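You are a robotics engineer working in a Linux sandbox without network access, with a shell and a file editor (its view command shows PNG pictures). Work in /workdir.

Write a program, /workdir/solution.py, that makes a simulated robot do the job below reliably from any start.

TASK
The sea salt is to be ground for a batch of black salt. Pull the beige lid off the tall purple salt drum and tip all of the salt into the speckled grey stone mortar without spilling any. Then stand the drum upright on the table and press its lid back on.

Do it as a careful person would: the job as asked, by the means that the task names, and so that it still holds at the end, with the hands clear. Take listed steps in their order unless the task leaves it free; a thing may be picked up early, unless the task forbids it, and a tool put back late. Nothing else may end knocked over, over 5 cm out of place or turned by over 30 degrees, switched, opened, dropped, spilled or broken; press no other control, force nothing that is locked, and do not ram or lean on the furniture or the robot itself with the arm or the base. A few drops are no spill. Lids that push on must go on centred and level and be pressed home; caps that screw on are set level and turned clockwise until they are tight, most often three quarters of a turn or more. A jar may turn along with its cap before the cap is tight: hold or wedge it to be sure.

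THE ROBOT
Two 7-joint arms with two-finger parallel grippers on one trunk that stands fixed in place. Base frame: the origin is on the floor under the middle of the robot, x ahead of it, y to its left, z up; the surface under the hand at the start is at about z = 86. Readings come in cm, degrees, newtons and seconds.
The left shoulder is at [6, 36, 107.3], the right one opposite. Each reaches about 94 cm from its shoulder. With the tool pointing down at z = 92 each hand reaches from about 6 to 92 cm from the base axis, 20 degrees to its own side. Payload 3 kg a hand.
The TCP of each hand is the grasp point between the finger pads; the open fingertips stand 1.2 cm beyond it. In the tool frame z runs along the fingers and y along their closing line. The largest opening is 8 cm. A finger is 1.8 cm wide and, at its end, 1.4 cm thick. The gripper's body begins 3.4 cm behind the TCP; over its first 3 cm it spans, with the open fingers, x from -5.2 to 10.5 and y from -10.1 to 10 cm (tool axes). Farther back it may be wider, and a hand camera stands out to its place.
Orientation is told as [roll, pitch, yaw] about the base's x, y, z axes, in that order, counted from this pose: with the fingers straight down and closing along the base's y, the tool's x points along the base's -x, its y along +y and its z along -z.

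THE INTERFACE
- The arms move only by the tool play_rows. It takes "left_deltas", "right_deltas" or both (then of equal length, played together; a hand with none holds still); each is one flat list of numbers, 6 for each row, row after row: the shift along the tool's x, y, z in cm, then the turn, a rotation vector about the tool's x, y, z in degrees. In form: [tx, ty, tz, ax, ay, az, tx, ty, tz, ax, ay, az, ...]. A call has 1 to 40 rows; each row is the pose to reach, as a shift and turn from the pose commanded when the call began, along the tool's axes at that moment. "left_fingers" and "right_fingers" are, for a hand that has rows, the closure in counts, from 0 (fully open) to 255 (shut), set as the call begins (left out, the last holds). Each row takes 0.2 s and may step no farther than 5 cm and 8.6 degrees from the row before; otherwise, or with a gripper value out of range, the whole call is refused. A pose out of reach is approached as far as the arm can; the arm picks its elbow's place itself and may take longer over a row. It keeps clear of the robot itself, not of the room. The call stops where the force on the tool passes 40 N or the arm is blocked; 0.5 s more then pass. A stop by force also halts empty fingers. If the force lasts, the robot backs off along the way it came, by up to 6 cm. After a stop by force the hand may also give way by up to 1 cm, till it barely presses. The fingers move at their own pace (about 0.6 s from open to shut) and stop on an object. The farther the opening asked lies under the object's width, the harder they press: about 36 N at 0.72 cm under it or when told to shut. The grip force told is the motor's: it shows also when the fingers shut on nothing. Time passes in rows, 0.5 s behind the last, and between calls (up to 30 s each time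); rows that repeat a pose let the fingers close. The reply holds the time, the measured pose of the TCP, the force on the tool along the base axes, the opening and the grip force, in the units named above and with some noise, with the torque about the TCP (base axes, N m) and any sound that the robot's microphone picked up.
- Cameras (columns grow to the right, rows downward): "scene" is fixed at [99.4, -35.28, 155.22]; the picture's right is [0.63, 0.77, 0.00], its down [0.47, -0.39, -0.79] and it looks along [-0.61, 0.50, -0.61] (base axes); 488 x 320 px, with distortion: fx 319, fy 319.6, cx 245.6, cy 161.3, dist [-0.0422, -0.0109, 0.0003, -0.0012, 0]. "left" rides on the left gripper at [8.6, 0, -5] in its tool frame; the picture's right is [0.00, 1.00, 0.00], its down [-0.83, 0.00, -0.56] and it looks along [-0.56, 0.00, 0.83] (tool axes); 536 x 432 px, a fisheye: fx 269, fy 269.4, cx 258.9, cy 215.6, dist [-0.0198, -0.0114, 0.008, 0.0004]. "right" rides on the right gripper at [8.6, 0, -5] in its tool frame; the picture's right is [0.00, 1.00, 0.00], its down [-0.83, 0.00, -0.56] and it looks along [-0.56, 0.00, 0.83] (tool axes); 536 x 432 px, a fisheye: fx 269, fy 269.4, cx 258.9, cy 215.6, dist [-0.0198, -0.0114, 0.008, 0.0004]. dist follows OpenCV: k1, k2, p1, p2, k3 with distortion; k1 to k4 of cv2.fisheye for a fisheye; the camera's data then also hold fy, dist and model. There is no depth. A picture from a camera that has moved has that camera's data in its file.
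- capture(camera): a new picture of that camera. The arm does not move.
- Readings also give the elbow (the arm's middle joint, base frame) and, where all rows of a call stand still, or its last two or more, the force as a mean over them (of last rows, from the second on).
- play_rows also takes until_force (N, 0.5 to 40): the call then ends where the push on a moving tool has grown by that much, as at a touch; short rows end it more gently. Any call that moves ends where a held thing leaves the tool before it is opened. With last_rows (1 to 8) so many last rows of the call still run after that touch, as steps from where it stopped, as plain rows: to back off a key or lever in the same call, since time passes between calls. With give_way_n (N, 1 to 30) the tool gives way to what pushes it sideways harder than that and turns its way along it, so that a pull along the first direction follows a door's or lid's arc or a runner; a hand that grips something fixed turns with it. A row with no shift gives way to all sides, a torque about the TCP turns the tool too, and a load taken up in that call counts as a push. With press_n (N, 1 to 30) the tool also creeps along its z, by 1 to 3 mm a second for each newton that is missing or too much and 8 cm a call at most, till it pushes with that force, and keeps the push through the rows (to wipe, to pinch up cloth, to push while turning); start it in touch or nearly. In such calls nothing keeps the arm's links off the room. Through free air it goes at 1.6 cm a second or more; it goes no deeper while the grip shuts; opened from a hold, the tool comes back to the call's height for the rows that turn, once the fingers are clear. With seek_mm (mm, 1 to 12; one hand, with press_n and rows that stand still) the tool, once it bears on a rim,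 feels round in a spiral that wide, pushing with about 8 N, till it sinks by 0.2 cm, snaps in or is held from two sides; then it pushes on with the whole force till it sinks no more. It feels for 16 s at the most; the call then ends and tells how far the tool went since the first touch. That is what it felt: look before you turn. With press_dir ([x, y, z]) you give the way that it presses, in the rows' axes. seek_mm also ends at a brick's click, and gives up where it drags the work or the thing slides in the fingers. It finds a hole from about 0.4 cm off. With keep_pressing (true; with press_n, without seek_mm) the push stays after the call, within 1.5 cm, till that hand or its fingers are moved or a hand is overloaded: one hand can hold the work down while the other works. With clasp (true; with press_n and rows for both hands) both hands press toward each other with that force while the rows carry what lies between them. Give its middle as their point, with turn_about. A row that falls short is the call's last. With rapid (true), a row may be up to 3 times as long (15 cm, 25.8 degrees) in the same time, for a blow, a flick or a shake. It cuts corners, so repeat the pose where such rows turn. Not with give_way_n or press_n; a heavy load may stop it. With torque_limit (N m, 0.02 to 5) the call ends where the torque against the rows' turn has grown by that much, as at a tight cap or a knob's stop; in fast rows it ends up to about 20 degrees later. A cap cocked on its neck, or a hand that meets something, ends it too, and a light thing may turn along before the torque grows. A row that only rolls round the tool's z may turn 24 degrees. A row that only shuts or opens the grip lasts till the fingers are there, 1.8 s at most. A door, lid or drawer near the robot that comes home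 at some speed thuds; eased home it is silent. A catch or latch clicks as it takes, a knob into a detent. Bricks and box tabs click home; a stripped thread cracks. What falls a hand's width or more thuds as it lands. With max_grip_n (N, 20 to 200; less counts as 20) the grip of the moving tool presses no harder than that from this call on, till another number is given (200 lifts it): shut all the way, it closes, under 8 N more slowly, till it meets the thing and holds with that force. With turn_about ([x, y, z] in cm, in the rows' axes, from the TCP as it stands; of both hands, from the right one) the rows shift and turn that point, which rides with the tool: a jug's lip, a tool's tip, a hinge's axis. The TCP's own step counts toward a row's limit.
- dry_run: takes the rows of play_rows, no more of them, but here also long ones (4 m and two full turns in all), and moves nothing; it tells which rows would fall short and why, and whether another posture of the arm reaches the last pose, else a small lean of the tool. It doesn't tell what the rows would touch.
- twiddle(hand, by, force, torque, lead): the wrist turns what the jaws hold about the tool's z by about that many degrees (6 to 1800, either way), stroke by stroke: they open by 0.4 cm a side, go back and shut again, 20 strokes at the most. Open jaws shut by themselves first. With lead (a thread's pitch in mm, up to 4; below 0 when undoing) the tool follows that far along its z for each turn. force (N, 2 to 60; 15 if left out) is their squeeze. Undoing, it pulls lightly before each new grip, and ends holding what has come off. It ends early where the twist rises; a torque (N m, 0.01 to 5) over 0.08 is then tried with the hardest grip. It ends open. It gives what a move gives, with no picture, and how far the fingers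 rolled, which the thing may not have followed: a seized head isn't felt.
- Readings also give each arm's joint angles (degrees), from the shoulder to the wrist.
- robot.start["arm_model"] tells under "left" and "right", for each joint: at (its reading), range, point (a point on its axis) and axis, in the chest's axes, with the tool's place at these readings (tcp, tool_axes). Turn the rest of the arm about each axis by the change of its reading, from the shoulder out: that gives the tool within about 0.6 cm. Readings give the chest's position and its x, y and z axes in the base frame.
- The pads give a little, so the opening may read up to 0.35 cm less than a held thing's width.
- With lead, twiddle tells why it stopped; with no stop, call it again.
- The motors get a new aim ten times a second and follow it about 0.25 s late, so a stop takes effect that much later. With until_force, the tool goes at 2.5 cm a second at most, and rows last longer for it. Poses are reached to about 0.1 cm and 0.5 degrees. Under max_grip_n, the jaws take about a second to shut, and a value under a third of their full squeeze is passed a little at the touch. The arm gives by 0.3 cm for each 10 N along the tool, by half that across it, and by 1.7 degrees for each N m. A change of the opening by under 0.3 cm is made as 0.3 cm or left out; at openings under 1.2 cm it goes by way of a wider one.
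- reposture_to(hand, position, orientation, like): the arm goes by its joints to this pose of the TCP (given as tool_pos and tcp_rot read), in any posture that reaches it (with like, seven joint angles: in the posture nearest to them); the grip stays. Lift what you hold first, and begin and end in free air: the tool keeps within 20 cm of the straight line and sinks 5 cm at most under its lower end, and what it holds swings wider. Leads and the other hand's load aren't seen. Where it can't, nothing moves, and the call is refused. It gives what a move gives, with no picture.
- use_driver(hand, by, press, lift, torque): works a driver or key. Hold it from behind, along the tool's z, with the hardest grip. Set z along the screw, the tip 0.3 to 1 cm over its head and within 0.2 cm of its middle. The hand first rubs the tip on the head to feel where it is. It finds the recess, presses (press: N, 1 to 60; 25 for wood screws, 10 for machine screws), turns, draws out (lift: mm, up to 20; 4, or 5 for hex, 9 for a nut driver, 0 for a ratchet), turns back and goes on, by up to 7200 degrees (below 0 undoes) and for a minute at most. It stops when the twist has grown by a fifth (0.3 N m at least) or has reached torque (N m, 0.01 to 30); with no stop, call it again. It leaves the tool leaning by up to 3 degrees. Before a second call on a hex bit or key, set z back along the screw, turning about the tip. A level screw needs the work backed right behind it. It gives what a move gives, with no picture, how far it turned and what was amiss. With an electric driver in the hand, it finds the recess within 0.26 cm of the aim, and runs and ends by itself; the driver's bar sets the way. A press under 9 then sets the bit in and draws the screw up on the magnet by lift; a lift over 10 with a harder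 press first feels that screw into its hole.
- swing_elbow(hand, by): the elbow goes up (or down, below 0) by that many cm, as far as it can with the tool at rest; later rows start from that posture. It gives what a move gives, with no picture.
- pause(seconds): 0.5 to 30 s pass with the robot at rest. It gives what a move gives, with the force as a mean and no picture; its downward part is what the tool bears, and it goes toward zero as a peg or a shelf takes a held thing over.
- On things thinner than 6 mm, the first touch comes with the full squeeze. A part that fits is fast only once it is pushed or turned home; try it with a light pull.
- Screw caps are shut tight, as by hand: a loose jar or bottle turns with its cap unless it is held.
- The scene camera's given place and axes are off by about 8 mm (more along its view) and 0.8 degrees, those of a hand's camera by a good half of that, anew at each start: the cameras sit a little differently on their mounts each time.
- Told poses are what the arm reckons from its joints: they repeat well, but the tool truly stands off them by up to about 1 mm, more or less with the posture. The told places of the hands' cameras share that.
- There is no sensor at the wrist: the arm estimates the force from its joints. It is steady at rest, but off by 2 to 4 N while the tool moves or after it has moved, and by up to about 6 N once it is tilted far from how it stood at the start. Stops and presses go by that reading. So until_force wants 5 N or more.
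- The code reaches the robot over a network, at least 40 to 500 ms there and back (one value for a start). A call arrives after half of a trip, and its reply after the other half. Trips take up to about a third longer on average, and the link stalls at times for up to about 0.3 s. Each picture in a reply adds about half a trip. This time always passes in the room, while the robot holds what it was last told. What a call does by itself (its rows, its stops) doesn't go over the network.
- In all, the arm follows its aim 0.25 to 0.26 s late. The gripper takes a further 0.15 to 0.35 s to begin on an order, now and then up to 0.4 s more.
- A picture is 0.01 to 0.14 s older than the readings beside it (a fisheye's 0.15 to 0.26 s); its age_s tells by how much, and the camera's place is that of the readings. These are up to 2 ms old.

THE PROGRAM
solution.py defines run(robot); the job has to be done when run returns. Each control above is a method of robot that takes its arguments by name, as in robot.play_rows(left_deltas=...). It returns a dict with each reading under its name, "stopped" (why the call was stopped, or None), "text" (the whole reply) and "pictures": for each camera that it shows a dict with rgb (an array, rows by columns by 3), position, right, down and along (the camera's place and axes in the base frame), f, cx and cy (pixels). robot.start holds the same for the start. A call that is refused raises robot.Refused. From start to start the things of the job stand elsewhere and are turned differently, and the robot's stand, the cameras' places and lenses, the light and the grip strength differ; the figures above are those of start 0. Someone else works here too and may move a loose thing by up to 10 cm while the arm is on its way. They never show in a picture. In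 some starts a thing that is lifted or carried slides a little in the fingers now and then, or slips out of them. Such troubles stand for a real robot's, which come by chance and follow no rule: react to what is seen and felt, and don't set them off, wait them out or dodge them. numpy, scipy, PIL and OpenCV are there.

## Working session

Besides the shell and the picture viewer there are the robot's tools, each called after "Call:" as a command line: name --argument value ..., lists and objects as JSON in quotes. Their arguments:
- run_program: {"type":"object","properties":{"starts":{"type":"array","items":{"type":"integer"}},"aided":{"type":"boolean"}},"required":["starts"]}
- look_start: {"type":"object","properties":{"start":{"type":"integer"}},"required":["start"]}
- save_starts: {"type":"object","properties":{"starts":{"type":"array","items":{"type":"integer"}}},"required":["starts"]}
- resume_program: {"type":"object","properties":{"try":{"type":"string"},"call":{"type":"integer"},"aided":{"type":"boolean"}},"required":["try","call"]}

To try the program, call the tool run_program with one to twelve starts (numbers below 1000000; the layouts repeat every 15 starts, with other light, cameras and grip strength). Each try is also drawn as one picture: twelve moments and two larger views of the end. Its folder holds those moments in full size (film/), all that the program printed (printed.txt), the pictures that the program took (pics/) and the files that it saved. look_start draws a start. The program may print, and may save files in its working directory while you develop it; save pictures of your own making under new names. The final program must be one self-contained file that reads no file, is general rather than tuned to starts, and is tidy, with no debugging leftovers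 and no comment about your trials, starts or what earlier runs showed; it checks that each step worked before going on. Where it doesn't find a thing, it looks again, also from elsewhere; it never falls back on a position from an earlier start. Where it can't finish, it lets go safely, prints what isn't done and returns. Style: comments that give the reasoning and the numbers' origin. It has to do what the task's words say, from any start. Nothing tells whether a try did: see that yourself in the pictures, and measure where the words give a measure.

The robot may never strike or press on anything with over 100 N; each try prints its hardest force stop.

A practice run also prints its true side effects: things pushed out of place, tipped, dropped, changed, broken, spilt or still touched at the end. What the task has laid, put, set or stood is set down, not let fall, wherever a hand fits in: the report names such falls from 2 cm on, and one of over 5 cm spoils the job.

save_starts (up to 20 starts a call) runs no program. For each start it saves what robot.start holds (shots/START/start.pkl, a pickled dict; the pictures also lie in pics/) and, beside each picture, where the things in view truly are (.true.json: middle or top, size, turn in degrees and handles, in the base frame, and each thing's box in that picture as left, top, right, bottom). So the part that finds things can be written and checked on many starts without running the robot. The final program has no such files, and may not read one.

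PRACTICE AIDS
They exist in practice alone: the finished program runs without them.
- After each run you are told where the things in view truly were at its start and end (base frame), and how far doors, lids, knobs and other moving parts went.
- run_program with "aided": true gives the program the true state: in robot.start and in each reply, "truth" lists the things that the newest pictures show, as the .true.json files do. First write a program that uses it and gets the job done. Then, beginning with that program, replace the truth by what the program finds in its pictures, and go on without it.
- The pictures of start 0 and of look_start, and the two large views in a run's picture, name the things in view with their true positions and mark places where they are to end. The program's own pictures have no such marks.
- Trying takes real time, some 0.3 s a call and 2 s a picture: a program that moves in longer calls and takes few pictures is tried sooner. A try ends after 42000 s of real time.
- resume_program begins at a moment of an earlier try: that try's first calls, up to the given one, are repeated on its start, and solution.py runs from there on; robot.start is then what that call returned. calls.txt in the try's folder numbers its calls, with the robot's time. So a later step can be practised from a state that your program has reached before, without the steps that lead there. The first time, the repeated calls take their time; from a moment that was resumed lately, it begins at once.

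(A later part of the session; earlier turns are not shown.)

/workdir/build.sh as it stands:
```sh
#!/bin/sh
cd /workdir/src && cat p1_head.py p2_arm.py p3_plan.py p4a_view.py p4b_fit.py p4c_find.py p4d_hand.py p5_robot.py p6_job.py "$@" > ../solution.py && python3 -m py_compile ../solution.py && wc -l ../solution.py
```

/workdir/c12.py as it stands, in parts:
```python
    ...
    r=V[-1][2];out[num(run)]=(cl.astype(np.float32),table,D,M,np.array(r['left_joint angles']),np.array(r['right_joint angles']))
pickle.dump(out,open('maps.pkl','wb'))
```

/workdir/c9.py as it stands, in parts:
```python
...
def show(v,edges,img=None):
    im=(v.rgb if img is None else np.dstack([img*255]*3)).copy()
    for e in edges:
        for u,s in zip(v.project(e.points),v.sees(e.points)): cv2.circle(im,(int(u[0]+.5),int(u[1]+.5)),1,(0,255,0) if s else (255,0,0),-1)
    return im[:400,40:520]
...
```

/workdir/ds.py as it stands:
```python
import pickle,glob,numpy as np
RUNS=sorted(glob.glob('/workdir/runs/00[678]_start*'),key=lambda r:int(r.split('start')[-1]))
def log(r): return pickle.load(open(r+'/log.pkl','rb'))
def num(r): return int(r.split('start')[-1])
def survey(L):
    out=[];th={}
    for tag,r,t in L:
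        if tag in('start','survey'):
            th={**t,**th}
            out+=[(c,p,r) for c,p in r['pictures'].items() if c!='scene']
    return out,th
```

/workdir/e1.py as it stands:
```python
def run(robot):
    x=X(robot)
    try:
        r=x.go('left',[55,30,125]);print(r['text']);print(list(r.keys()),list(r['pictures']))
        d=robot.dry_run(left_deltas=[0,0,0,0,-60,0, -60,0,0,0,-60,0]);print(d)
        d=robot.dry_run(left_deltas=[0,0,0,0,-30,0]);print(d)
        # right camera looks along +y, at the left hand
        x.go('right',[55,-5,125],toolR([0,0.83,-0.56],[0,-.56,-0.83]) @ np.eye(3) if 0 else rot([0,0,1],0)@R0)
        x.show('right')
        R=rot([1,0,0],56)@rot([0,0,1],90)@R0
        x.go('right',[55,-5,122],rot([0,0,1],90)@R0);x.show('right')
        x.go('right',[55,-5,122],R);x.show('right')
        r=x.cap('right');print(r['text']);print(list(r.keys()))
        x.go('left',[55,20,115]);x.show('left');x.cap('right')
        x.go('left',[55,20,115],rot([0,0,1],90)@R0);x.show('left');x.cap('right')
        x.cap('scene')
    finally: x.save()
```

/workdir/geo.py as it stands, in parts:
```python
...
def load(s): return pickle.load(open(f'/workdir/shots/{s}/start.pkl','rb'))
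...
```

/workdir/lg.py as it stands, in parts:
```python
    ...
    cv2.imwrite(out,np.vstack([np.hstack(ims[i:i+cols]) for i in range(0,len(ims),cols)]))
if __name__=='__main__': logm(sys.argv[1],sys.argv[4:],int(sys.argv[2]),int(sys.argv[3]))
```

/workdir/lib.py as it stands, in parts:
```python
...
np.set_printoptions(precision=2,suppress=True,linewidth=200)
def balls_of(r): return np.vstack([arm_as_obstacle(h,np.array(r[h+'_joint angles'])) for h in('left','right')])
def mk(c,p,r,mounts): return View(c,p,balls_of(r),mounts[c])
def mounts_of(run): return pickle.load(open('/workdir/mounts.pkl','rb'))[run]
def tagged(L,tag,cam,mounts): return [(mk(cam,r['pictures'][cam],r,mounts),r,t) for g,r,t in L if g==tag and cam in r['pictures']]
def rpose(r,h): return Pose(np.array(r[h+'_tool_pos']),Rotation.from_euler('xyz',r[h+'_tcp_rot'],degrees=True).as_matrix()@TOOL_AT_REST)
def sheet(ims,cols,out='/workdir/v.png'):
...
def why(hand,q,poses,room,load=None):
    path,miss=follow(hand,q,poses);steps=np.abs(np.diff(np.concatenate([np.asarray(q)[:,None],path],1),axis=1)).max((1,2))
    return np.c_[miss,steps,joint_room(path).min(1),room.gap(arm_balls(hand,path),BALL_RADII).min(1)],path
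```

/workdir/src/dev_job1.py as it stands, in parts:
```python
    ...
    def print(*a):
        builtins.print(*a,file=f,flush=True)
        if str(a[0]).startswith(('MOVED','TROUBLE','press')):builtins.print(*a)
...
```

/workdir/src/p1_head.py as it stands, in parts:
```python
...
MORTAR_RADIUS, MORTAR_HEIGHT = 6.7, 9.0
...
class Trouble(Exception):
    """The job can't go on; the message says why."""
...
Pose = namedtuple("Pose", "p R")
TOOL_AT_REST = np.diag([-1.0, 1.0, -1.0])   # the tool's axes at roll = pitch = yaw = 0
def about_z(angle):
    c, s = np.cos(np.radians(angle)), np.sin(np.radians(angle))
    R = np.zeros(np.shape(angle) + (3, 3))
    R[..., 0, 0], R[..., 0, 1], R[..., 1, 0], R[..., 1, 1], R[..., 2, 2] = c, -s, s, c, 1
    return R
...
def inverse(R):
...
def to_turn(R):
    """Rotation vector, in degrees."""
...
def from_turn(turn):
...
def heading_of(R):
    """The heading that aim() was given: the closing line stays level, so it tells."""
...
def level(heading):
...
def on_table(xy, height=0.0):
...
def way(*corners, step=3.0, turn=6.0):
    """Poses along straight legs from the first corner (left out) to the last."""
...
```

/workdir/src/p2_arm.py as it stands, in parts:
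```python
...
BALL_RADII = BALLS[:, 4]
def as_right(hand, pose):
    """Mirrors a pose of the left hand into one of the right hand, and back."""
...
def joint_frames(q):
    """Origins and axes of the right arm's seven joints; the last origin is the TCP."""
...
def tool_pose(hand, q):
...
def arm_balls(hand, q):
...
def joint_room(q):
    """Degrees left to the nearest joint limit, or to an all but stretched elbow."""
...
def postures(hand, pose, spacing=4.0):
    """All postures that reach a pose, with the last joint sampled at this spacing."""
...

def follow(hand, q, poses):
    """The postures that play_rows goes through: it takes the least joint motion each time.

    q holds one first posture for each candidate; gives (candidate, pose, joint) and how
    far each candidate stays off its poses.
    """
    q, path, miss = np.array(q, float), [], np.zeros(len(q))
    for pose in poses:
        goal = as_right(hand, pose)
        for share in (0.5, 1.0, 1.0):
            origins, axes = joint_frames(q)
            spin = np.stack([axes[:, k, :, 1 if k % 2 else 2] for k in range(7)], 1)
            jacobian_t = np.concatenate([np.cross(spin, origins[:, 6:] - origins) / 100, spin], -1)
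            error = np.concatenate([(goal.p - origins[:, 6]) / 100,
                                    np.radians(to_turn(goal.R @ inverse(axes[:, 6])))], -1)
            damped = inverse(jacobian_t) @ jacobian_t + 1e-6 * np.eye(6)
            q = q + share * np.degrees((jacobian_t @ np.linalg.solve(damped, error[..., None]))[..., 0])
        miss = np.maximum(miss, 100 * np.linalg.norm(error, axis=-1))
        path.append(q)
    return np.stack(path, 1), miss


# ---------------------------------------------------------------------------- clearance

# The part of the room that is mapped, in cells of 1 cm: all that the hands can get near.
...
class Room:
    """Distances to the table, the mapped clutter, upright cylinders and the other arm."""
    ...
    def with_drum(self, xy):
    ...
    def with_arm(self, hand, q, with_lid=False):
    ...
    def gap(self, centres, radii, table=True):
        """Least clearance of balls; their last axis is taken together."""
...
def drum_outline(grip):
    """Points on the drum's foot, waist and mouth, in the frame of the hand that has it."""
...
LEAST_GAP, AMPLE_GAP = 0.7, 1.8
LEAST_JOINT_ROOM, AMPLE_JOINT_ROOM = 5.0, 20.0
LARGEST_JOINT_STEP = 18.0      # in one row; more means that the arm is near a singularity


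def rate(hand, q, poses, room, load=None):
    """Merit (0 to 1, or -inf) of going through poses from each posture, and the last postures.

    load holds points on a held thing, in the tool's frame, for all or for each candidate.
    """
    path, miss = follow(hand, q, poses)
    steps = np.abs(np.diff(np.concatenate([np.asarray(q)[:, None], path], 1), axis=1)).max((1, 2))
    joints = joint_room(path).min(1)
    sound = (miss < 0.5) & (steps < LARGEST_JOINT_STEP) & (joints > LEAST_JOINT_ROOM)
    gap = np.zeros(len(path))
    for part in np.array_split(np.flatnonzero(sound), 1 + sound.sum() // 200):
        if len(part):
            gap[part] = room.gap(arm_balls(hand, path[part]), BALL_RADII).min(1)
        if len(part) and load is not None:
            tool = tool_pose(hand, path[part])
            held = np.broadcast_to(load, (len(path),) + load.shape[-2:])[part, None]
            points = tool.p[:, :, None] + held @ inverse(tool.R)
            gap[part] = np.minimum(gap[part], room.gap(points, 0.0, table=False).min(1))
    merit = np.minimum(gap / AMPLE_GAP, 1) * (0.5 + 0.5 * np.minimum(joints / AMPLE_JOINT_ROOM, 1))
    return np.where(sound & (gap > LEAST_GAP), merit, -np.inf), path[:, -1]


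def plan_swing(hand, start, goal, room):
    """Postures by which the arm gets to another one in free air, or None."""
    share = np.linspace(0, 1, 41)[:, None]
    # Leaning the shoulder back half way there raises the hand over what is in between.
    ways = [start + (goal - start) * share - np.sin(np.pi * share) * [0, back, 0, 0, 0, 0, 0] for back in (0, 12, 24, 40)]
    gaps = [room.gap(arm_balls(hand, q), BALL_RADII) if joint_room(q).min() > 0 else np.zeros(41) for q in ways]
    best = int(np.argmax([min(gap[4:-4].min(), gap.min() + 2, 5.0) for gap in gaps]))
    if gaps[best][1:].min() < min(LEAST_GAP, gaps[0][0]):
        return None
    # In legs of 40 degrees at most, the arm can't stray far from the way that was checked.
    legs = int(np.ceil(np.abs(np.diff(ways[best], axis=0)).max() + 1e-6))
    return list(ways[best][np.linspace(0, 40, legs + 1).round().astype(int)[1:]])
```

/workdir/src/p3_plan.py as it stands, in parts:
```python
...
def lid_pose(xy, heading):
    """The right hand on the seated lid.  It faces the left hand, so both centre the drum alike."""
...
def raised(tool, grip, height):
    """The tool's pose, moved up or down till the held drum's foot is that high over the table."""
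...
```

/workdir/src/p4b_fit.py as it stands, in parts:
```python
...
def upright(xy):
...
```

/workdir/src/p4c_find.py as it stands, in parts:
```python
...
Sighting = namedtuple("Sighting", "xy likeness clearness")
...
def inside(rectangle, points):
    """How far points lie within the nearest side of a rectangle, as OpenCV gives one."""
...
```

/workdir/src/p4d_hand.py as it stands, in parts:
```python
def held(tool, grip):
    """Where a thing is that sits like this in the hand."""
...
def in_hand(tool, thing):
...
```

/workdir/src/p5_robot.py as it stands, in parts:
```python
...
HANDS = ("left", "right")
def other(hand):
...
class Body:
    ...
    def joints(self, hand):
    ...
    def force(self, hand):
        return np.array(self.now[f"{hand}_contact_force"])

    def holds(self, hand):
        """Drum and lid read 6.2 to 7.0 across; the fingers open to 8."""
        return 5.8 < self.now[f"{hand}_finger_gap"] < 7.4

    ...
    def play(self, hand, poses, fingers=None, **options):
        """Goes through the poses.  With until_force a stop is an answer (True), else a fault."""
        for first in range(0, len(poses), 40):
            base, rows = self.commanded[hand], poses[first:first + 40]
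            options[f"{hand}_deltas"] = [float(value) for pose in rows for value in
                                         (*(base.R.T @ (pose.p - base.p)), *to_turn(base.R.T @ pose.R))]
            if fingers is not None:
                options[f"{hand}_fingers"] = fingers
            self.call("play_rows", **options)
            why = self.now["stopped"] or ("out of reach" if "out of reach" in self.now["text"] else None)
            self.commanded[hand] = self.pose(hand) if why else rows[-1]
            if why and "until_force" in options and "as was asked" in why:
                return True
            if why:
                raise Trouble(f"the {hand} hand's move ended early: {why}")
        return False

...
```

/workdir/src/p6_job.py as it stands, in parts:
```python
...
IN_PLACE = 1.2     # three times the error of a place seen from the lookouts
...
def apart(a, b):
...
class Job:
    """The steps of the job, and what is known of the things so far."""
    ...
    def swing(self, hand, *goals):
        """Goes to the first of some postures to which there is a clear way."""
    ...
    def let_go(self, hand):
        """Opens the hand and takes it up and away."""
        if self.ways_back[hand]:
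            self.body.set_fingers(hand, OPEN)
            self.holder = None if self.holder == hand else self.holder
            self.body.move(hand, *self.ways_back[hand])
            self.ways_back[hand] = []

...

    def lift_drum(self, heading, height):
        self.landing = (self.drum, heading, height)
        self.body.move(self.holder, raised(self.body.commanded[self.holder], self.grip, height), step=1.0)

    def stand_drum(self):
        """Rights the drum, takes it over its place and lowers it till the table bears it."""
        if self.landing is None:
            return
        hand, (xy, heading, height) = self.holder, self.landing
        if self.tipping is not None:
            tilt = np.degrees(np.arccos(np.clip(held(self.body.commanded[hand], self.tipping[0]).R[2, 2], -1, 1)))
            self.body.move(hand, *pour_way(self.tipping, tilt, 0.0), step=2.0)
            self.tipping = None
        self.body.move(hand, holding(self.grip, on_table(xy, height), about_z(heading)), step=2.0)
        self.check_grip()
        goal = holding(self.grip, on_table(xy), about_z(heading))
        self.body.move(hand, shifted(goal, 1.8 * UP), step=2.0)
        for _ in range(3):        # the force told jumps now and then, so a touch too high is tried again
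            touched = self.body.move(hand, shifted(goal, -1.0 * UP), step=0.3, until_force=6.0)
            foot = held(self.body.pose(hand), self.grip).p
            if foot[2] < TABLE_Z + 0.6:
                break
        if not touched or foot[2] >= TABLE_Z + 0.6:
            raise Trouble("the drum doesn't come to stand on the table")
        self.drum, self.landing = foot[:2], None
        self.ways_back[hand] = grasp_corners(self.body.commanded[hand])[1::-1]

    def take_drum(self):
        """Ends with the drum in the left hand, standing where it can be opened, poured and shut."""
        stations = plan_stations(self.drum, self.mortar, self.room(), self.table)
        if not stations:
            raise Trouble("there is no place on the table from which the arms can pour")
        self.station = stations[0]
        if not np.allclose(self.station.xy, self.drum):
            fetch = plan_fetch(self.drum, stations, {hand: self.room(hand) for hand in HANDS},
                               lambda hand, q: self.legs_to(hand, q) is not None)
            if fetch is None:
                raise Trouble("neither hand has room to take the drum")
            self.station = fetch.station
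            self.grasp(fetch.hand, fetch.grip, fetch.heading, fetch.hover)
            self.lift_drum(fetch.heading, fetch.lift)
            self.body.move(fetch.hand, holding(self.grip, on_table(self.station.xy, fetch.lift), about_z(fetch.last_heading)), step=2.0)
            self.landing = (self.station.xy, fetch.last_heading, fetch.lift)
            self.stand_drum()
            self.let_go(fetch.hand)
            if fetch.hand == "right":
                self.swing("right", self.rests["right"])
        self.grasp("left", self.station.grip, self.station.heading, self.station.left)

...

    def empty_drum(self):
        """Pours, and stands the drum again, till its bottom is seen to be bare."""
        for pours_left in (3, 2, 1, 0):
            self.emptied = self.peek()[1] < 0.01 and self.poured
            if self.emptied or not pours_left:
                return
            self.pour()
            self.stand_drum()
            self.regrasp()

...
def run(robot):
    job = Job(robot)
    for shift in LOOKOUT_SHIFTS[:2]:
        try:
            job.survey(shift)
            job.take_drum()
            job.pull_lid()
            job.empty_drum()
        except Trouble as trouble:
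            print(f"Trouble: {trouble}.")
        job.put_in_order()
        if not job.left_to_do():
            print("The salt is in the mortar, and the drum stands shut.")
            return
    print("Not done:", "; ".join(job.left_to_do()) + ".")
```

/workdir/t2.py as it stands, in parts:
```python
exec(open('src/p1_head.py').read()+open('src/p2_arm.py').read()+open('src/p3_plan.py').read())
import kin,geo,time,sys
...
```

```bash
cd /workdir && python3 - <<'E'
p='src/p2_arm.py';s=open(p).read()
s=s.replace('''    q holds one first posture for each candidate; gives (candidate, pose, joint) and how
    far each candidate stays off its poses.
    """
    q, path, miss = np.array(q, float), [], np.zeros(len(q))
''','''    q holds one first posture for each candidate; gives (candidate, pose, joint).  A pose
    out of reach shows as a stretched elbow or a leap.
    """
    q, path = np.array(q, float), []
''').replace('''        miss = np.maximum(miss, 100 * np.linalg.norm(error, axis=-1))
''','').replace("return np.stack(path, 1), miss","return np.stack(path, 1)")
s=s.replace('''LARGEST_JOINT_STEP = 18.0      # in one row; more means that the arm is near a singularity
''','''LARGEST_JOINT_STEP, EASY_JOINT_STEP = 24.0, 14.0      # in one row; long steps are near a singularity
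''').replace("path, miss = follow(hand, q, poses)","path = follow(hand, q, poses)").replace("sound = (miss < 0.5) & (steps","sound = (steps")
s=s.replace('''    merit = np.minimum(gap / AMPLE_GAP, 1) * (0.5 + 0.5 * np.minimum(joints / AMPLE_JOINT_ROOM, 1))
''','''    merit = (np.minimum(gap / AMPLE_GAP, 1) * np.interp(joints, (0, AMPLE_JOINT_ROOM), (0.5, 1))
             * np.interp(steps, (EASY_JOINT_STEP, LARGEST_JOINT_STEP), (1, 0.3)))
''')
a=s.index('def plan_swing(')
s=s[:a]+'''# Detours half way along a swing.  Leaning the shoulder back mostly raises the hand over
# what is in between; where it doesn't, one of many scattered ones will.
DETOURS = (np.outer((0, -12, -24, -40), (0, 1, 0, 0, 0, 0, 0)), np.random.default_rng(0).normal(0, 18, (80, 7)))


def plan_swing(hand, start, goal, room):
    """Postures by which the arm gets to another one in free air, or None."""
    share, found = np.linspace(0, 1, 21)[:, None, None], None
    for detours in DETOURS:
        half_way = (start + goal) / 2 + detours
        ways = np.concatenate([start + (half_way - start) * share, half_way + (goal - half_way) * share[1:]])
        gaps = room.gap(arm_balls(hand, ways), BALL_RADII)
        # The ends are as tight as they are; between them 5 cm are wanted, as the way is less sure.
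        merit = np.minimum(np.minimum(gaps[4:-4].min(0), gaps.min(0) + 2), 5.0) - 0.01 * np.abs(detours).max(1)
        merit[(gaps[1:].min(0) < min(LEAST_GAP, gaps[0, 0])) | (joint_room(half_way) < LEAST_JOINT_ROOM)] = -np.inf
        best = np.argmax(merit)
        if merit[best] > (-np.inf if found is None else found[0]):
            found = merit[best], [start, half_way[best], goal] if detours[best].any() else [start, goal]
        if merit[best] > 2.5:
            break
    if found is None:
        return None
    # In legs of 40 degrees at most, the arm can't stray far from the way that was checked.
    return [q for a, b in zip(found[1], found[1][1:]) for q in np.linspace(a, b, int(np.abs(b - a).max() // 40) + 2)[1:]]


'''
open(p,'w').write(s)
p='lib.py';s=open(p).read()
s=s.replace("path,miss=follow(hand,q,poses);","path=follow(hand,q,poses);").replace("np.c_[miss,steps","np.c_[steps")
open(p,'w').write(s)
E
cat > fake.py <<'E'
"""Kinematic stand-in: runs the real Job with the seeing replaced by truth plus noise."""
from lib import *
exec(compile(open('/workdir/src/p6_job.py').read(),'p6_job.py','exec'))
import io,contextlib
class Fake:
    class Refused(Exception): pass
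    def __init__(s,w,rng):
        s.cl,s.table,s.D,s.M=w;s.rng=rng;s.q={};s.gap={'left':8.,'right':8.};s.cmd={};s.rel=None;s.holder=None;s.lid=False;s.worst=(9,'');s.room=(99,'');s.step=(0,'');s.n=0
        for h,y in(('left',rng.uniform(15,37)),('right',-rng.uniform(10,30))):
            p=Pose(np.array([rng.uniform(44,62),y,rng.uniform(122,133)]),TOOL_AT_REST);q=postures(h,p);s.q[h]=q[np.argmin(np.abs(q[:,2])+np.abs(q[:,4]))];s.cmd[h]=p
        s.drum=upright(s.D);s.start=s.reply();s.start['pictures']={'left':None,'right':None};s.moves=[]
    def reply(s,stopped=None,text=''):
        r={'stopped':stopped,'text':text,'t':0}
        for h in HANDS:
            p=tool_pose(h,s.q[h])
            with warnings.catch_warnings():
                warnings.simplefilter('ignore');r[h+'_tcp_rot']=Rotation.from_matrix(p.R@TOOL_AT_REST).as_euler('xyz',degrees=True)
            r[h+'_tool_pos']=p.p;r[h+'_joint angles']=s.q[h];r[h+'_contact_force']=np.zeros(3);r[h+'_finger_gap']=s.gap[h]
        return r
    def check(s,h,path,swing=False):
        f=sys._getframe(2);n=[]
        while f: n.append(f.f_code.co_name);f=f.f_back
        tag=h+':'+'/'.join(x for x in n[::-1] if x not in('<module>','run','one','move','play','call','take_drum','empty_drum'))
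        room=Room(s.cl,[(s.M,MORTAR_RADIUS,9)]);B=arm_balls(h,path)
        g=room.gap(B,BALL_RADII).min()
        if swing or not any(x in tag for x in('lid','peek','let_go','regrasp','lift_drum','stand_drum','pour','shut')): g=min(g,room.with_arm(other(h),s.q[other(h)],s.lid and h=='left').gap(B,BALL_RADII).min())
        else: g=min(g,1.5+room.with_arm(other(h),s.q[other(h)]).gap(B,BALL_RADII).min())
        if swing and s.holder!=h: g=min(g,room.with_drum(s.drum.p[:2]).gap(B,BALL_RADII).min())
        if s.holder==h:
            T=tool_pose(h,path);g=min(g,room.gap(T.p[:,None]+drum_outline(s.rel)@inverse(T.R),0.,table=False).min())
        s.worst=min(s.worst,(round(g,1),tag));s.room=min(s.room,(round(joint_room(path).min()),tag))
        if not swing: s.step=max(s.step,(round(np.abs(np.diff(np.vstack([s.q[h],path]),axis=0)).max()),tag))
    def pause(s,seconds): return s.reply()
    def reposture_to(s,hand,position,orientation,like):
        p=Pose(np.array(position),Rotation.from_euler('xyz',orientation,degrees=True).as_matrix()@TOOL_AT_REST)
        q=follow(hand,(np.array(like)+s.rng.normal(0,1.5,7))[None],[p,p])[0,-1];s.check(hand,np.linspace(s.q[hand],q,12),True);s.q[hand]=q;s.cmd[hand]=p;s.n+=1;return s.reply()
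    def play_rows(s,until_force=None,**k):
        h='left' if 'left_deltas' in k else 'right';rows=np.reshape(k[h+'_deltas'],(-1,6));b=s.cmd[h];text='';stopped=None
        d=np.diff(np.vstack([np.zeros(6),rows])[:,:3],axis=0);assert np.linalg.norm(d,axis=1).max()<=5 and len(rows)<=40
        poses=[Pose(b.p+b.R@r[:3],b.R@from_turn(r[3:])) for r in rows]
        assert max(np.linalg.norm(to_turn(x.R.T@y.R)) for x,y in zip([b]+poses,poses))<=8.6
        f=k.get(h+'_fingers')
        if f==0:
            s.gap[h]=8.
            if s.holder==h: s.holder=None;s.drum=upright(s.drum.p)
            if h=='right': s.lid=False
        elif f:
            s.gap[h]=6.4
            if s.holder is None: s.holder=h;s.rel=in_hand(tool_pose(h,s.q[h]),s.drum)
            else: s.lid=True
        if until_force and s.holder==h:
            for i,p in enumerate(poses):
                if held(p,s.rel).p[2]<86: poses=poses[:i]+[raised(p,s.rel,0)];stopped='as was asked';break
        path=follow(h,s.q[h][None],poses)[0];s.check(h,path);s.q[h]=path[-1];s.cmd[h]=poses[-1]
        if s.holder==h: s.drum=held(poses[-1],s.rel)
        if h=='right' and s.lid and poses[-1].p[2]<lid_pose(s.D,0).p[2]-.1: text='heard: snap'
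        return s.reply(stopped,text)
class FJob(Job):
    def view(j,h,p): return None
    def look(j,h): return None
    def noise(j,k=.15): return j.body.robot.rng.normal(0,k,2)
    def find_drum(j,views):
        d=j.body.robot.drum.p[:2]+j.noise(.12)
        if apart(d,j.drum)>IN_PLACE: raise Trouble('drum moved')
        j.drum=d
    def find_mortar(j,views): return j.body.robot.M+j.noise()
    def check_grip(j):
        j.grip=j.body.robot.rel;j.grip=Pose(j.grip.p*[1,0,1],j.grip.R)
        class V: depth=np.zeros(1)
        return V
    def check_lid(j): return None
G=globals()
def one(w,seed,verbose=False):
    r=Fake(w,np.random.default_rng(seed))
    G.update(calibrate=lambda *a:0,map_table=lambda *a:(r.cl,r.table),outline_mask=lambda *a:0,salt_share=lambda *a:0.,
      fit=lambda p,*a:(upright(r.drum.p),1.),locate=lambda v,l,e,**k:Sighting((r.drum.p[:2] if l is drum_likeness else r.M)+r.rng.normal(0,.15,2),1,1),Job=FJob)
    o=io.StringIO();t=time.time()
    with contextlib.redirect_stdout(o): run(r)
    return r,o.getvalue().replace('The salt is in the mortar, and the drum stands shut.','OK').replace('\n',' '),time.time()-t
if __name__=='__main__':
    maps=pickle.load(open(sys.argv[3] if len(sys.argv)>3 else 'maps.pkl','rb'));part,disp=int(sys.argv[1]),int(sys.argv[2])
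    for i,(n,(cl,table,D,M,*_)) in enumerate(maps.items()):
        if i%2!=part: continue
        rng=np.random.default_rng(n+1000*disp)
        while disp:
            d=rng.uniform(4,10)*level(rng.uniform(0,360))[:2];D2,M2=(D+d,M) if rng.random()<.6 else (D,M+d)
            if apart(D2,M2)>12 and Room(cl).gap(on_table(D2,3)[None],3.3,table=False)>1 and Room(cl).gap(on_table(M2,3)[None],6.7,table=False)>1 and inside(table,D2)>6 and inside(table,M2)>8: D,M=D2,M2;break
        r,o,t=one((cl,table,D,M),n);print(n,D.round(),M.round(),f'{t:.0f}s',o,r.n,'|',*r.worst,'|',*r.room,'|',*r.step,flush=True)
E
export OMP_NUM_THREADS=1 OPENBLAS_NUM_THREADS=1; (python3 fake.py 0 0 > o0 2>&1 & python3 fake.py 1 0 > o1 2>&1; wait); cat o0 o1
```

```text
0 [61. 12.] [57. 28.] 2s Trouble: the mortar now stands where this pour can't reach it. Trouble: the mortar now stands where this pour can't reach it. Not done: tip all the salt into the mortar.  45 | -4.9 left:put_in_order/<lambda>/let_go/set_fingers | 13 left:grasp | 14 left:put_in_order/stand_drum
2 [60. -4.] [72. 20.] 2s Trouble: the mortar now stands where this pour can't reach it. Trouble: the mortar now stands where this pour can't reach it. Not done: tip all the salt into the mortar.  38 | -5.7 left:put_in_order/<lambda>/let_go | 18 left:survey/swing_to/swing/swing | 11 left:grasp
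4 [95. 10.] [81. 35.] 3s Trouble: neither hand has room to take the drum. Trouble: neither hand has room to take the drum. Not done: tip all the salt into the mortar.  22 | 9  | 18 left:survey/swing_to/swing/swing | 0 
6 [69. -4.] [70. 19.] 2s Trouble: the mortar now stands where this pour can't reach it. Trouble: the mortar now stands where this pour can't reach it. Not done: tip all the salt into the mortar.  41 | -5.7 left:put_in_order/<lambda>/let_go | 12 left:grasp | 16 left:grasp
Traceback (most recent call last):
  File "/workdir/fake.py", line 88, in <module>
    r,o,t=one((cl,table,D,M),n);print(n,D.round(),M.round(),f'{t:.0f}s',o,r.n,'|',*r.worst,'|',*r.room,'|',*r.step,flush=True)
          ~~~^^^^^^^^^^^^^^^^^^
  File "/workdir/fake.py", line 78, in one
    with contextlib.redirect_stdout(o): run(r)
                                        ~~~^^^
  File "p6_job.py", line 357, in run
  File "p6_job.py", line 339, in put_in_order
  File "p6_job.py", line 189, in stand_drum
  File "/workdir/src/p5_robot.py", line 57, in move
    return self.play(hand, way(self.commanded[hand], *corners, step=step, turn=turn), **options)
                               ~~~~~~~~~~~~~~^^^^^^
KeyError: None
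1 [69. 22.] [60. -0.] 5s Trouble: the mortar now stands where this pour can't reach it. Trouble: the mortar now stands where this pour can't reach it. Not done: tip all the salt into the mortar.  48 | 1.5 right:put_in_order/<lambda>/let_go | -31 right:put_in_order/<lambda>/let_go | 36 right:put_in_order/shut_drum/peek
3 [72.  0.] [44.  6.] 2s Trouble: the mortar now stands where this pour can't reach it. Trouble: the mortar now stands where this pour can't reach it. Not done: tip all the salt into the mortar.  40 | -36.9 left:put_in_order/<lambda>/let_go/set_fingers | -2544 left:put_in_order/stand_drum | 3770 left:put_in_order/stand_drum
5 [86.  4.] [60. 25.] 2s Trouble: the mortar now stands where this pour can't reach it. Trouble: the mortar now stands where this pour can't reach it. Not done: tip all the salt into the mortar.  43 | -3.0 left:put_in_order/<lambda>/let_go | 10 left:survey/swing_to/swing/swing | 9 left:grasp
7 [86. 10.] [69. 10.] 3s Trouble: the mortar now stands where this pour can't reach it. Trouble: the mortar now stands where this pour can't reach it. Not done: tip all the salt into the mortar.  46 | -4.1 left:put_in_order/<lambda>/let_go | -9 left:grasp/swing/swing | 19 left:grasp
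10 [ 63. -10.] [72. 18.] 2s Trouble: the mortar now stands where this pour can't reach it. Trouble: the mortar now stands where this pour can't reach it. Not done: tip all the salt into the mortar.  38 | -5.7 left:let_go | 13 left:grasp | 10 left:stand_drum
12 [84.  2.] [52. 13.] 7s Trouble: neither hand has room to take the drum. Trouble: neither hand has room to take the drum. Not done: tip all the salt into the mortar.  21 | 9  | 18 left:survey/swing_to/swing/swing | 0 
14 [63. -1.] [67. 34.] 2s Trouble: the mortar now stands where this pour can't reach it. Trouble: the mortar now stands where this pour can't reach it. Not done: tip all the salt into the mortar.  41 | -3.9 left:stand_drum | 18 left:survey/swing_to/swing/swing | 12 left:stand_drum
16 [69. 22.] [60. -0.] 4s Trouble: there is no clear way to pour. Trouble: the mortar now stands where this pour can't reach it. Not done: tip all the salt into the mortar.  45 | 1.6 right:put_in_order/<lambda>/let_go | -6 right:put_in_order/<lambda>/let_go | 15 right:put_in_order/<lambda>/let_go
18 [72.  0.] [44.  6.] 2s Trouble: the mortar now stands where this pour can't reach it. Trouble: the mortar now stands where this pour can't reach it. Not done: tip all the salt into the mortar.  40 | -11.2 left:put_in_order/stand_drum | -1454 left:put_in_order/stand_drum | 1147 left:put_in_order/stand_drum
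20 [86.  4.] [60. 25.] 2s Trouble: the mortar now stands where this pour can't reach it. Trouble: the mortar now stands where this pour can't reach it. Not done: tip all the salt into the mortar.  37 | -2.9 left:put_in_order/<lambda>/let_go | 10 left:survey/swing_to/swing/swing | 16 left:put_in_order/stand_drum
22 [86. 10.] [69. 10.] 3s Trouble: the mortar now stands where this pour can't reach it. Trouble: the mortar now stands where this pour can't reach it. Not done: tip all the salt into the mortar.  44 | -4.1 left:put_in_order/<lambda>/let_go | -8 left:grasp/swing/swing | 15 left:grasp
24 [67. 11.] [78. 39.] 1s Trouble: the mortar now stands where this pour can't reach it. Trouble: the mortar now stands where this pour can't reach it. Not done: tip all the salt into the mortar.  34 | -2.9 left:put_in_order/<lambda>/let_go | -21 left:put_in_order/<lambda>/let_go | 51 left:put_in_order/<lambda>/let_go
29 [63. -1.] [67. 34.] 2s Trouble: the mortar now stands where this pour can't reach it. Trouble: the mortar now stands where this pour can't reach it. Not done: tip all the salt into the mortar.  38 | -3.8 left:stand_drum | 14 left:grasp | 12 left:stand_drum
```

```bash
cd /workdir && python3 - <<'E'
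p='fake.py';s=open(p).read()
s=s.replace("s.rel=in_hand(tool_pose(h,s.q[h]),s.drum)","T=tool_pose(h,s.q[h]);s.rel=in_hand(T,Pose(s.drum.p,about_z(heading_of(T.R))))")
open(p,'w').write(s)
E
export OMP_NUM_THREADS=1 OPENBLAS_NUM_THREADS=1; (python3 fake.py 0 0 > o0 2>&1 & python3 fake.py 1 0 > o1 2>&1; wait); cat o0 o1
```

```text
0 [61. 12.] [57. 28.] 2s OK  26 | 1.6 left:pour | 13 left:grasp | 11 left:put_in_order/<lambda>/let_go
2 [60. -4.] [72. 20.] 2s OK  23 | 1.4 left:pour | 12 left:pour | 12 left:put_in_order/<lambda>/let_go
4 [95. 10.] [81. 35.] 3s Trouble: neither hand has room to take the drum. Trouble: neither hand has room to take the drum. Not done: tip all the salt into the mortar.  22 | 9  | 18 left:survey/swing_to/swing/swing | 0 
6 [69. -4.] [70. 19.] 2s OK  27 | 1.6 left:pour | 14 left:grasp | 9 left:put_in_order/<lambda>/let_go
8 [73.  7.] [56. 23.] 1s OK  22 | 1.5 left:pour | 22 left:survey/swing_to/swing/swing | 6 left:stand_drum
11 [87. 17.] [59. 24.] 2s OK  24 | 1.5 left:pour | 21 left:pour | 8 left:stand_drum
13 [88. 16.] [61. 21.] 2s OK  26 | 1.6 left:grasp | 5 left:put_in_order/<lambda>/let_go/set_fingers | 12 left:put_in_order/<lambda>/let_go
15 [61. 12.] [57. 28.] 2s OK  26 | 1.5 left:pour | 13 left:grasp | 11 left:let_go
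17 [60. -4.] [72. 20.] 2s OK  25 | 1.5 left:pour | 13 left:pour | 17 left:put_in_order/<lambda>/let_go
19 [95. 10.] [81. 35.] 4s Trouble: neither hand has room to take the drum. Trouble: neither hand has room to take the drum. Not done: tip all the salt into the mortar.  22 | 9  | 18 left:survey/swing_to/swing/swing | 0 
21 [69. -4.] [70. 19.] 2s OK  26 | 1.6 left:pour | 14 left:grasp | 8 left:put_in_order/<lambda>/let_go
23 [73.  7.] [56. 23.] 1s OK  21 | 1.5 left:pour | 18 right:survey/swing/swing | 6 left:stand_drum
27 [84.  2.] [52. 13.] 2s OK  30 | 1.5 left:pour | 18 left:grasp/swing/swing | 8 right:put_in_order/<lambda>/let_go
1 [69. 22.] [60. -0.] 5s Trouble: there is no clear way to pour. OK  46 | 1.5 left:pour | 13 right:pull_lid | 42 right:put_in_order/<lambda>/let_go
3 [72.  0.] [44.  6.] 2s OK  20 | 1.6 left:pour | 22 left:survey/swing_to/swing/swing | 8 left:put_in_order/<lambda>/let_go
5 [86.  4.] [60. 25.] 1s OK  22 | 1.5 left:pour | 22 left:survey/swing_to/swing/swing | 10 left:put_in_order/<lambda>/let_go
7 [86. 10.] [69. 10.] 3s OK  30 | 0.6 left:pour | 11 left:pour | 21 left:put_in_order/<lambda>/let_go
10 [ 63. -10.] [72. 18.] 2s OK  26 | 1.6 left:pour | 13 left:grasp | 13 left:let_go
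12 [84.  2.] [52. 13.] 7s Trouble: neither hand has room to take the drum. Trouble: neither hand has room to take the drum. Not done: tip all the salt into the mortar.  21 | 9  | 18 left:survey/swing_to/swing/swing | 0 
14 [63. -1.] [67. 34.] 1s OK  24 | 1.5 left:pour | 21 right:survey/swing_to/swing/swing | 15 left:stand_drum
16 [69. 22.] [60. -0.] 5s Trouble: there is no clear way to pour. OK  40 | 1.5 left:pour | -9 right:put_in_order/<lambda>/let_go | 17 right:put_in_order/<lambda>/let_go
18 [72.  0.] [44.  6.] 2s OK  21 | 1.6 left:pour | 18 right:survey/swing/swing | 9 left:put_in_order/<lambda>/let_go
20 [86.  4.] [60. 25.] 2s Trouble: the mortar now stands where this pour can't reach it. OK  40 | 1.5 left:pour | 12 left:stand_drum | 16 left:stand_drum
22 [86. 10.] [69. 10.] 3s OK  29 | 1.4 left:grasp/swing/swing | 5 left:put_in_order/<lambda>/let_go | 56 left:put_in_order/<lambda>/let_go
24 [67. 11.] [78. 39.] 1s OK  18 | 1.6 left:pour | 14 right:pull_lid | 9 right:put_in_order/<lambda>/let_go
29 [63. -1.] [67. 34.] 1s OK  25 | 1.6 left:pour | 15 left:grasp | 11 left:put_in_order/<lambda>/let_go
```

```bash
cd /workdir && cat > f2.py <<'E'
from fake import *
import fake
maps=pickle.load(open(sys.argv[2] if len(sys.argv)>2 else 'maps.pkl','rb'));n=int(sys.argv[1])
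G=fake.G
def wrap(name,show):
    fn=G[name]
    def w(*a,**k):
        r=fn(*a,**k);print(name,show(r,*a),file=sys.stderr);return r
    G[name]=w
wrap('plan_stations',lambda r,*a:[(s.xy,s.heading,s.left.round(),s.right.round()) for s in r])
wrap('plan_wait',lambda r,*a:(a[0].round(),a[1].round(),r[0],np.array(r[1])))
wrap('plan_fetch',lambda r,*a:r and (r.merit,r.hand,r.heading,r.station.xy))
ic=Job.is_clear
def w(j,h,c,load=None):
    print('is_clear',j.body.joints(h).round(),why(h,j.body.joints(h)[None],way(j.body.commanded[h],*c),j.room(h))[0],file=sys.stderr);return ic(j,h,c,load)
Job.is_clear=w
lg=Job.let_go
def w2(j,h):
    a=j.body.joints(h).round();lg(j,h);print('let_go',h,a,j.body.joints(h).round(),file=sys.stderr)
Job.let_go=w2
r,o,t=one(maps[n][:4],n);print(o,r.worst,r.room,r.step)
E
python3 f2.py 1; python3 f2.py 20; python3 f2.py 22; python3 - <<'E'
from lib import *
L=log('runs/011_start31')
for i in (9,11,12,13,14,15,16,18): print(L[i][0],np.array(L[i][1]['left_joint angles']),np.array(L[i][1]['right_joint angles']))
E
```

```text
Trouble: there is no clear way to pour. OK  (np.float64(1.5), 'left:pour') (13, 'right:pull_lid') (42, 'right:put_in_order/<lambda>/w2/let_go')
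Trouble: the mortar now stands where this pour can't reach it. OK  (np.float64(1.5), 'left:pour') (12, 'left:stand_drum') (16, 'left:stand_drum')
OK  (np.float64(1.4), 'left:grasp/swing/swing') (5, 'left:put_in_order/<lambda>/w2/let_go') (56, 'left:put_in_order/<lambda>/w2/let_go')
take_drum/grasp [-11.2   2.   -7.7 139.1  95.1  86.2  38.5] [  3.6 -42.1  -2.5 145.5  60.6  51.2  96.7]
take_drum/grasp [ -8.5  21.4  -3.9 134.4 102.4  85.9  23.7] [  3.6 -42.1  -2.5 145.5  60.6  51.2  96.7]
empty_drum/peek/check_lid [ -6.7  22.1  -1.9 133.1 105.5  83.7  24. ] [25.7 48.  17.9 60.9 22.8 66.3 93.9]
empty_drum/pour/aim_pour/check_grip [20.5 32.3 -8.1 83.6 49.8 69.4 33.4] [ -0.1   0.8  12.  109.5  34.3  80.6  67.8]
empty_drum/pour/aim_pour/check_grip [ 33.8  19.4  -8.5 108.8  40.7  35.   29.1] [ -0.1   0.8  12.  109.5  34.3  80.6  67.8]
empty_drum/stand_drum/check_grip [-11.2   5.8   3.1 136.1 102.6  79.2  37. ] [ -0.1   0.7  12.  109.5  34.3  80.6  67.8]
empty_drum/peek/check_lid [ -9.7  22.4   1.  132.7 104.5  83.1  24.1] [26.2 48.2 17.4 60.5 23.2 66.5 93.8]
put_in_order/shut_drum/press_lid/check_lid [ -9.7  22.4   1.  132.8 104.5  83.1  24.1] [33.1 55.  17.1 51.4 21.3 65.5 99.4]plan_stations [(array([64., 22.]), -65.0, array([ 22.,   6., -36., 135., 101.,  86.,  40.]), array([26., 49., -4., 40., 38., 92., 89.])), (array([58., 28.]), -65.0, array([ 19.,  -1., -43., 142.,  90.,  89.,  38.]), array([ 45.,  43., -28.,  53.,  54.,  89.,  87.])), (array([73., 13.]), -80.0, array([-50.,  41.,  57., 106.,  70.,  62.,  51.]), array([12., 42.,  7., 52., 30., 82., 94.])), (array([49., 25.]), -65.0, array([  81.,   46., -111.,  160.,  109.,  130.,   42.]), array([33., 18.,  1., 89., 36., 71., 87.]))]
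plan_fetch (np.float64(0.9799998345011596), 'left', np.float64(-65.0), array([64., 22.]))
let_go left [-25.  27.  22. 127. 103.  73.  24.] [-33.   5.  19. 135.  98.  81.  39.]
plan_wait (array([ 23.,  28., -28., 129., 116.,  91.,  29.]), array([29., 50.,  7., 55., 31., 72., 89.]), None, array([-inf,   0.,   0.,   0.]))
let_go right [34. 56.  8. 49. 30. 69. 94.] [ 9. 41. 48. 57. -5. 80. 94.]
let_go left [ 23.  28. -28. 129. 116.  91.  29.] [ 22.   6. -36. 136. 101.  86.  40.]
plan_stations [(array([61., 25.]), -65.0, array([ -1.,   2., -18., 139.,  95.,  87.,  39.]), array([18., 47., 20., 46., 21., 85., 96.])), (array([55., 31.]), -65.0, array([ 28.,  -8., -58., 144.,  82.,  88.,  40.]), array([34., 37.,  0., 60., 35., 79., 94.])), (array([49., 25.]), -65.0, array([  81.,   46., -111.,  160.,  109.,  130.,   42.]), array([33., 18.,  1., 89., 36., 71., 87.])), (array([70., 19.]), -80.0, array([-75.,  72.,  84., 115.,  28.,  44.,  72.]), array([ 33.,  40., -20.,  57.,  48.,  82.,  92.]))]
plan_fetch (np.float64(0.9799998479659207), 'left', np.float64(-65.0), array([61., 25.]))
let_go left [-71.  50.  66. 132.  81.  45.  22.] [-102.   31.   89.  139.   78.   59.   40.]
plan_wait (array([  3.,  23., -12., 132., 108.,  87.,  25.]), array([24., 49., 20., 60., 21., 67., 95.]), 3, array([   0.83,    0.  , -106.  ,  -30.  ]))
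is_clear [ 28.  24. -17.  98.  56.  60.  36.] [[ 9.21 34.45  1.49]]
is_clear [ 43.  18. -18. 114.  43.  27.  38.] [[ 9.27 34.63  1.49]]
let_go right [30. 56. 21. 53. 18. 64. 99.] [18. 47. 21. 45. 20. 86. 96.]
let_go left [  2.  23. -10. 132. 107.  86.  25.] [ -3.   2. -16. 139.  95.  86.  39.]
plan_stations [(array([52., -2.]), -65.0, array([-78.,  36., 105., 147., 128.,  37.,   5.]), array([  6.,   5.,   3., 103.,  33.,  84.,  66.])), (array([46.,  4.]), -65.0, array([-96.,  52., 114., 160., 122.,  28.,   3.]), array([-21.,  -3.,  36., 114.,  37.,  79.,  69.])), (array([ 55., -11.]), -65.0, array([-51.,  35.,  88., 133., 138.,  35.,  -2.]), array([  9.,  10., -12.,  96.,  33.,  91.,  58.])), (array([46., -8.]), -80.0, array([ 134.,   26., -107.,  151.,  132.,   86.,   44.]), array([-27., -20.,  24., 130.,  42.,  83.,  64.]))]
plan_fetch (np.float64(0.885), 'left', np.float64(-65.0), array([52., -2.]))
let_go left [ 21.  13.  11. 138. 139.  57.  17.] [ 18. -15.   8. 150. 126.  51.  37.]
plan_wait (array([-35.,  43.,  64., 134., 131.,  47.,  -9.]), array([ 12.,   8.,   8., 118.,  38.,  64.,  64.]), 0, array([  0.87,   0.  , -82.  , -15.  ]))
is_clear [-81.   6.  71. 125.  35.  51.  55.] [[14.52 23.36  2.82]]
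is_clear [-79.  -3.  82. 134.  16.  33.  75.] [[ 18.24 -10.48   2.84]]
let_go right [ 17.  10.  11. 121.  41.  55.  67.] [  6.   6.   2. 103.  33.  84.  66.]
let_go left [-35.  43.  64. 134. 131.  47. -10.] [-79.  34. 106. 147. 128.  39.   7.]
plan_stations [(array([52.21, -1.98]), -65.0, array([-78.,  36., 104., 147., 128.,  37.,   5.]), array([  6.,   6.,   2., 103.,  33.,  84.,  66.]))]
plan_wait (array([-35.,  43.,  64., 134., 132.,  48., -10.]), array([ 11.,   8.,   8., 118.,  38.,  63.,  64.]), 0, array([  0.83,   0.  , -70.  , -30.  ]))
is_clear [-93.   1.  84. 130.  57.  42.  37.] [[ 8.92 26.28  1.73]]
is_clear [-83. -24.  87. 137.  70.  30.  33.] [[ 4.95 27.05  1.73]]
let_go right [ 16.  10.  12. 121.  41.  55.  67.] [  5.   5.   3. 103.  33.  84.  66.]
let_go left [-117.  -22.  147.  140.  147.   78.   22.] [-117.   12.  142.  151.  131.   57.   23.]
plan_stations [(array([52., 10.]), -65.0, array([ 64., -28., -58., 156., 106.,  52.,  27.]), array([ 29.,  11., -10.,  98.,  37.,  79.,  74.])), (array([52., -5.]), -65.0, array([ 63.,  -9., -34., 148., 135.,  57.,  22.]), array([-21.,   5.,  27., 104.,  31.,  85.,  65.])), (array([49., 19.]), -65.0, array([ 24., -24., -38., 162.,  92.,  70.,  35.]), array([37., 12., -9., 97., 39., 73., 81.])), (array([46.,  4.]), -80.0, array([ 54., -19., -44., 156., 100.,  67.,  33.]), array([-22., -19.,  34., 128.,  48.,  74.,  75.]))]
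plan_fetch (np.float64(0.859906895734474), 'left', np.float64(-45.0), array([52., 10.]))
let_go left [ -70.   35.   88.  143.  -88.   11. -134.] [ -97.   59.  125.  150.  -60.   40. -159.]
plan_wait (array([ 74.,  27., -59., 149., 138.,  94.,  27.]), array([ 36.,  16.,  -6., 108.,  43.,  61.,  72.]), 2, array([  0.58,   0.  , -58.  , -15.  ]))
is_clear [ 91.  41. -92. 125.  83.  59.  68.] [[ 4.91 17.12  2.78]]
is_clear [ 89.  58. -87. 112.  67.  61.  87.] [[ 4.86 17.3   2.78]]
let_go right [ 40.  20.  -3. 107.  45.  54.  75.] [ 29.  11. -11.  97.  38.  79.  74.]
let_go left [ 76.  28. -61. 149. 138.  95.  28.] [106.  69. -99. 164. 155. 121.  69.]
```

```bash
cd /workdir && python3 - <<'E'
p='src/p2_arm.py';s=open(p).read()
a=s.index('def follow(');b=s.index('# ---------------------------------------------------------------------------- clearance')
s=s[:a]+'''def follow(hand, q, poses):
    """The postures that play_rows goes through: it takes the least joint motion each time.

    q holds one first posture for each candidate.  Gives the postures (candidate, pose,
    joint) and, for each candidate, the least tool motion that a joint motion gives on the
    way (m or rad for each rad): near a singularity, or out of reach, that goes to 0.
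    """
    q, path, ease = np.array(q, float), [], np.ones(len(q))
    for pose in poses:
        goal = as_right(hand, pose)
        for share in (0.5, 1.0, 1.0):
            origins, axes = joint_frames(q)
            spin = np.stack([axes[:, k, :, 1 if k % 2 else 2] for k in range(7)], 1)
            jacobian_t = np.concatenate([np.cross(spin, origins[:, 6:] - origins) / 100, spin], -1)
            error = np.concatenate([(goal.p - origins[:, 6]) / 100,
                                    np.radians(to_turn(goal.R @ inverse(axes[:, 6])))], -1)
            damped = inverse(jacobian_t) @ jacobian_t + 1e-6 * np.eye(6)
            q = q + share * np.degrees((jacobian_t @ np.linalg.solve(damped, error[..., None]))[..., 0])
        ease = np.minimum(ease, np.sqrt(np.linalg.eigvalsh(damped)[:, 0])) * (np.linalg.norm(error, axis=-1) < 0.02)
        path.append(q)
    return np.stack(path, 1), ease


'''+s[b:]
s=s.replace('''LARGEST_JOINT_STEP, EASY_JOINT_STEP = 24.0, 14.0      # in one row; long steps are near a singularity
''','''LEAST_EASE, AMPLE_EASE = 0.03, 0.11       # 0.2 at best; near a singularity the elbow's way can't be foretold
''').replace('''    path = follow(hand, q, poses)
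    steps = np.abs(np.diff(np.concatenate([np.asarray(q)[:, None], path], 1), axis=1)).max((1, 2))
''','''    path, ease = follow(hand, q, poses)
''').replace("sound = (steps < LARGEST_JOINT_STEP)","sound = (ease > LEAST_EASE)").replace("np.interp(steps, (EASY_JOINT_STEP, LARGEST_JOINT_STEP), (1, 0.3))","np.minimum(ease / AMPLE_EASE, 1)")
open(p,'w').write(s)
p='lib.py';s=open(p).read()
s=s.replace("path=follow(hand,q,poses);","path,ease=follow(hand,q,poses);").replace("np.c_[steps","np.c_[steps,100*ease")
open(p,'w').write(s)
p='fake.py';s=open(p).read()
s=s.replace("[p,p])[0,-1]","[p,p])[0][0,-1]").replace("poses)[0];s.check","poses)[0][0];s.check")
open(p,'w').write(s)
E
export OMP_NUM_THREADS=1 OPENBLAS_NUM_THREADS=1; (python3 fake.py 0 0 > o0 2>&1 & python3 fake.py 1 0 > o1 2>&1; wait); cat o0 o1 | sed 's/put_in_order.<lambda>.//g' | cut -c1-220
```

```text
0 [61. 12.] [57. 28.] 3s OK  26 | 1.5 left:pour | 19 left:pour | 10 left:let_go
2 [60. -4.] [72. 20.] 2s OK  23 | 1.5 left:pour | 18 right:survey/swing/swing | 8 left:grasp
4 [95. 10.] [81. 35.] 5s Trouble: neither hand has room to take the drum. Trouble: neither hand has room to take the drum. Not done: tip all the salt into the mortar.  22 | 9  | 18 left:survey/swing_to/swing/swing | 0 
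6 [69. -4.] [70. 19.] 2s OK  27 | 1.5 left:stand_drum | 14 left:grasp | 7 left:
8 [73.  7.] [56. 23.] 2s OK  21 | 1.5 left:pour | 18 left:pour | 7 left:stand_drum
11 [87. 17.] [59. 24.] 4s OK  24 | 1.5 left:stand_drum | 8 left:pour | 11 left:let_go
13 [88. 16.] [61. 21.] 3s OK  27 | 1.3 left:grasp | 14 left:grasp | 6 left:stand_drum
15 [61. 12.] [57. 28.] 3s OK  27 | 1.5 left:pour | 20 left:pour | 10 left:let_go
17 [60. -4.] [72. 20.] 3s OK  23 | 1.6 left:pour | 22 left:survey/swing_to/swing/swing | 7 left:let_go
19 [95. 10.] [81. 35.] 5s Trouble: neither hand has room to take the drum. Trouble: neither hand has room to take the drum. Not done: tip all the salt into the mortar.  22 | 9  | 18 left:survey/swing_to/swing/swing | 0 
21 [69. -4.] [70. 19.] 2s OK  25 | 1.4 left:pour | 18 left:grasp | 8 left:stand_drum
23 [73.  7.] [56. 23.] 2s OK  21 | 1.5 left:pour | 18 left:pour | 7 left:let_go
27 [84.  2.] [52. 13.] 2s OK  30 | 1.5 left:pour | 18 left:grasp/swing/swing | 8 right:let_go
1 [69. 22.] [60. -0.] 2s OK  21 | 1.5 left:pour | 18 right:pull_lid | 15 right:pour
3 [72.  0.] [44.  6.] 2s OK  18 | 1.5 left:pour | 19 left:pour | 7 left:stand_drum
5 [86.  4.] [60. 25.] 4s OK  20 | 1.4 left:pour | 13 left:pour | 9 left:let_go
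7 [86. 10.] [69. 10.] 3s OK  28 | 1.6 left:pour | 17 left:grasp | 9 left:let_go
10 [ 63. -10.] [72. 18.] 2s OK  24 | 1.6 left:pour | 13 left:grasp | 9 left:let_go
12 [84.  2.] [52. 13.] 5s Trouble: neither hand has room to take the drum. Trouble: neither hand has room to take the drum. Not done: tip all the salt into the mortar.  21 | 9  | 18 left:survey/swing_to/swing/swing | 0 
14 [63. -1.] [67. 34.] 3s OK  25 | 1.6 left:pour | 21 right:survey/swing_to/swing/swing | 7 left:let_go
16 [69. 22.] [60. -0.] 2s OK  21 | 1.5 left:pour | 18 right:peek | 16 right:pour
18 [72.  0.] [44.  6.] 2s OK  19 | 1.4 left:pour | 18 right:survey/swing/swing | 7 left:stand_drum
20 [86.  4.] [60. 25.] 4s OK  18 | 1.4 left:pour | 14 left:grasp | 8 left:let_go
22 [86. 10.] [69. 10.] 3s OK  27 | 1.6 left:pour | 17 left:grasp | 8 left:let_go
24 [67. 11.] [78. 39.] 1s OK  18 | 1.5 left:pour | 16 left:pour | 5 left:stand_drum
29 [63. -1.] [67. 34.] 2s OK  23 | 1.5 left:pour | 17 left:pour | 7 left:let_go
```

```bash
cd /workdir && ./build.sh dev_log.py
```

```text
1471 ../solution.py
```

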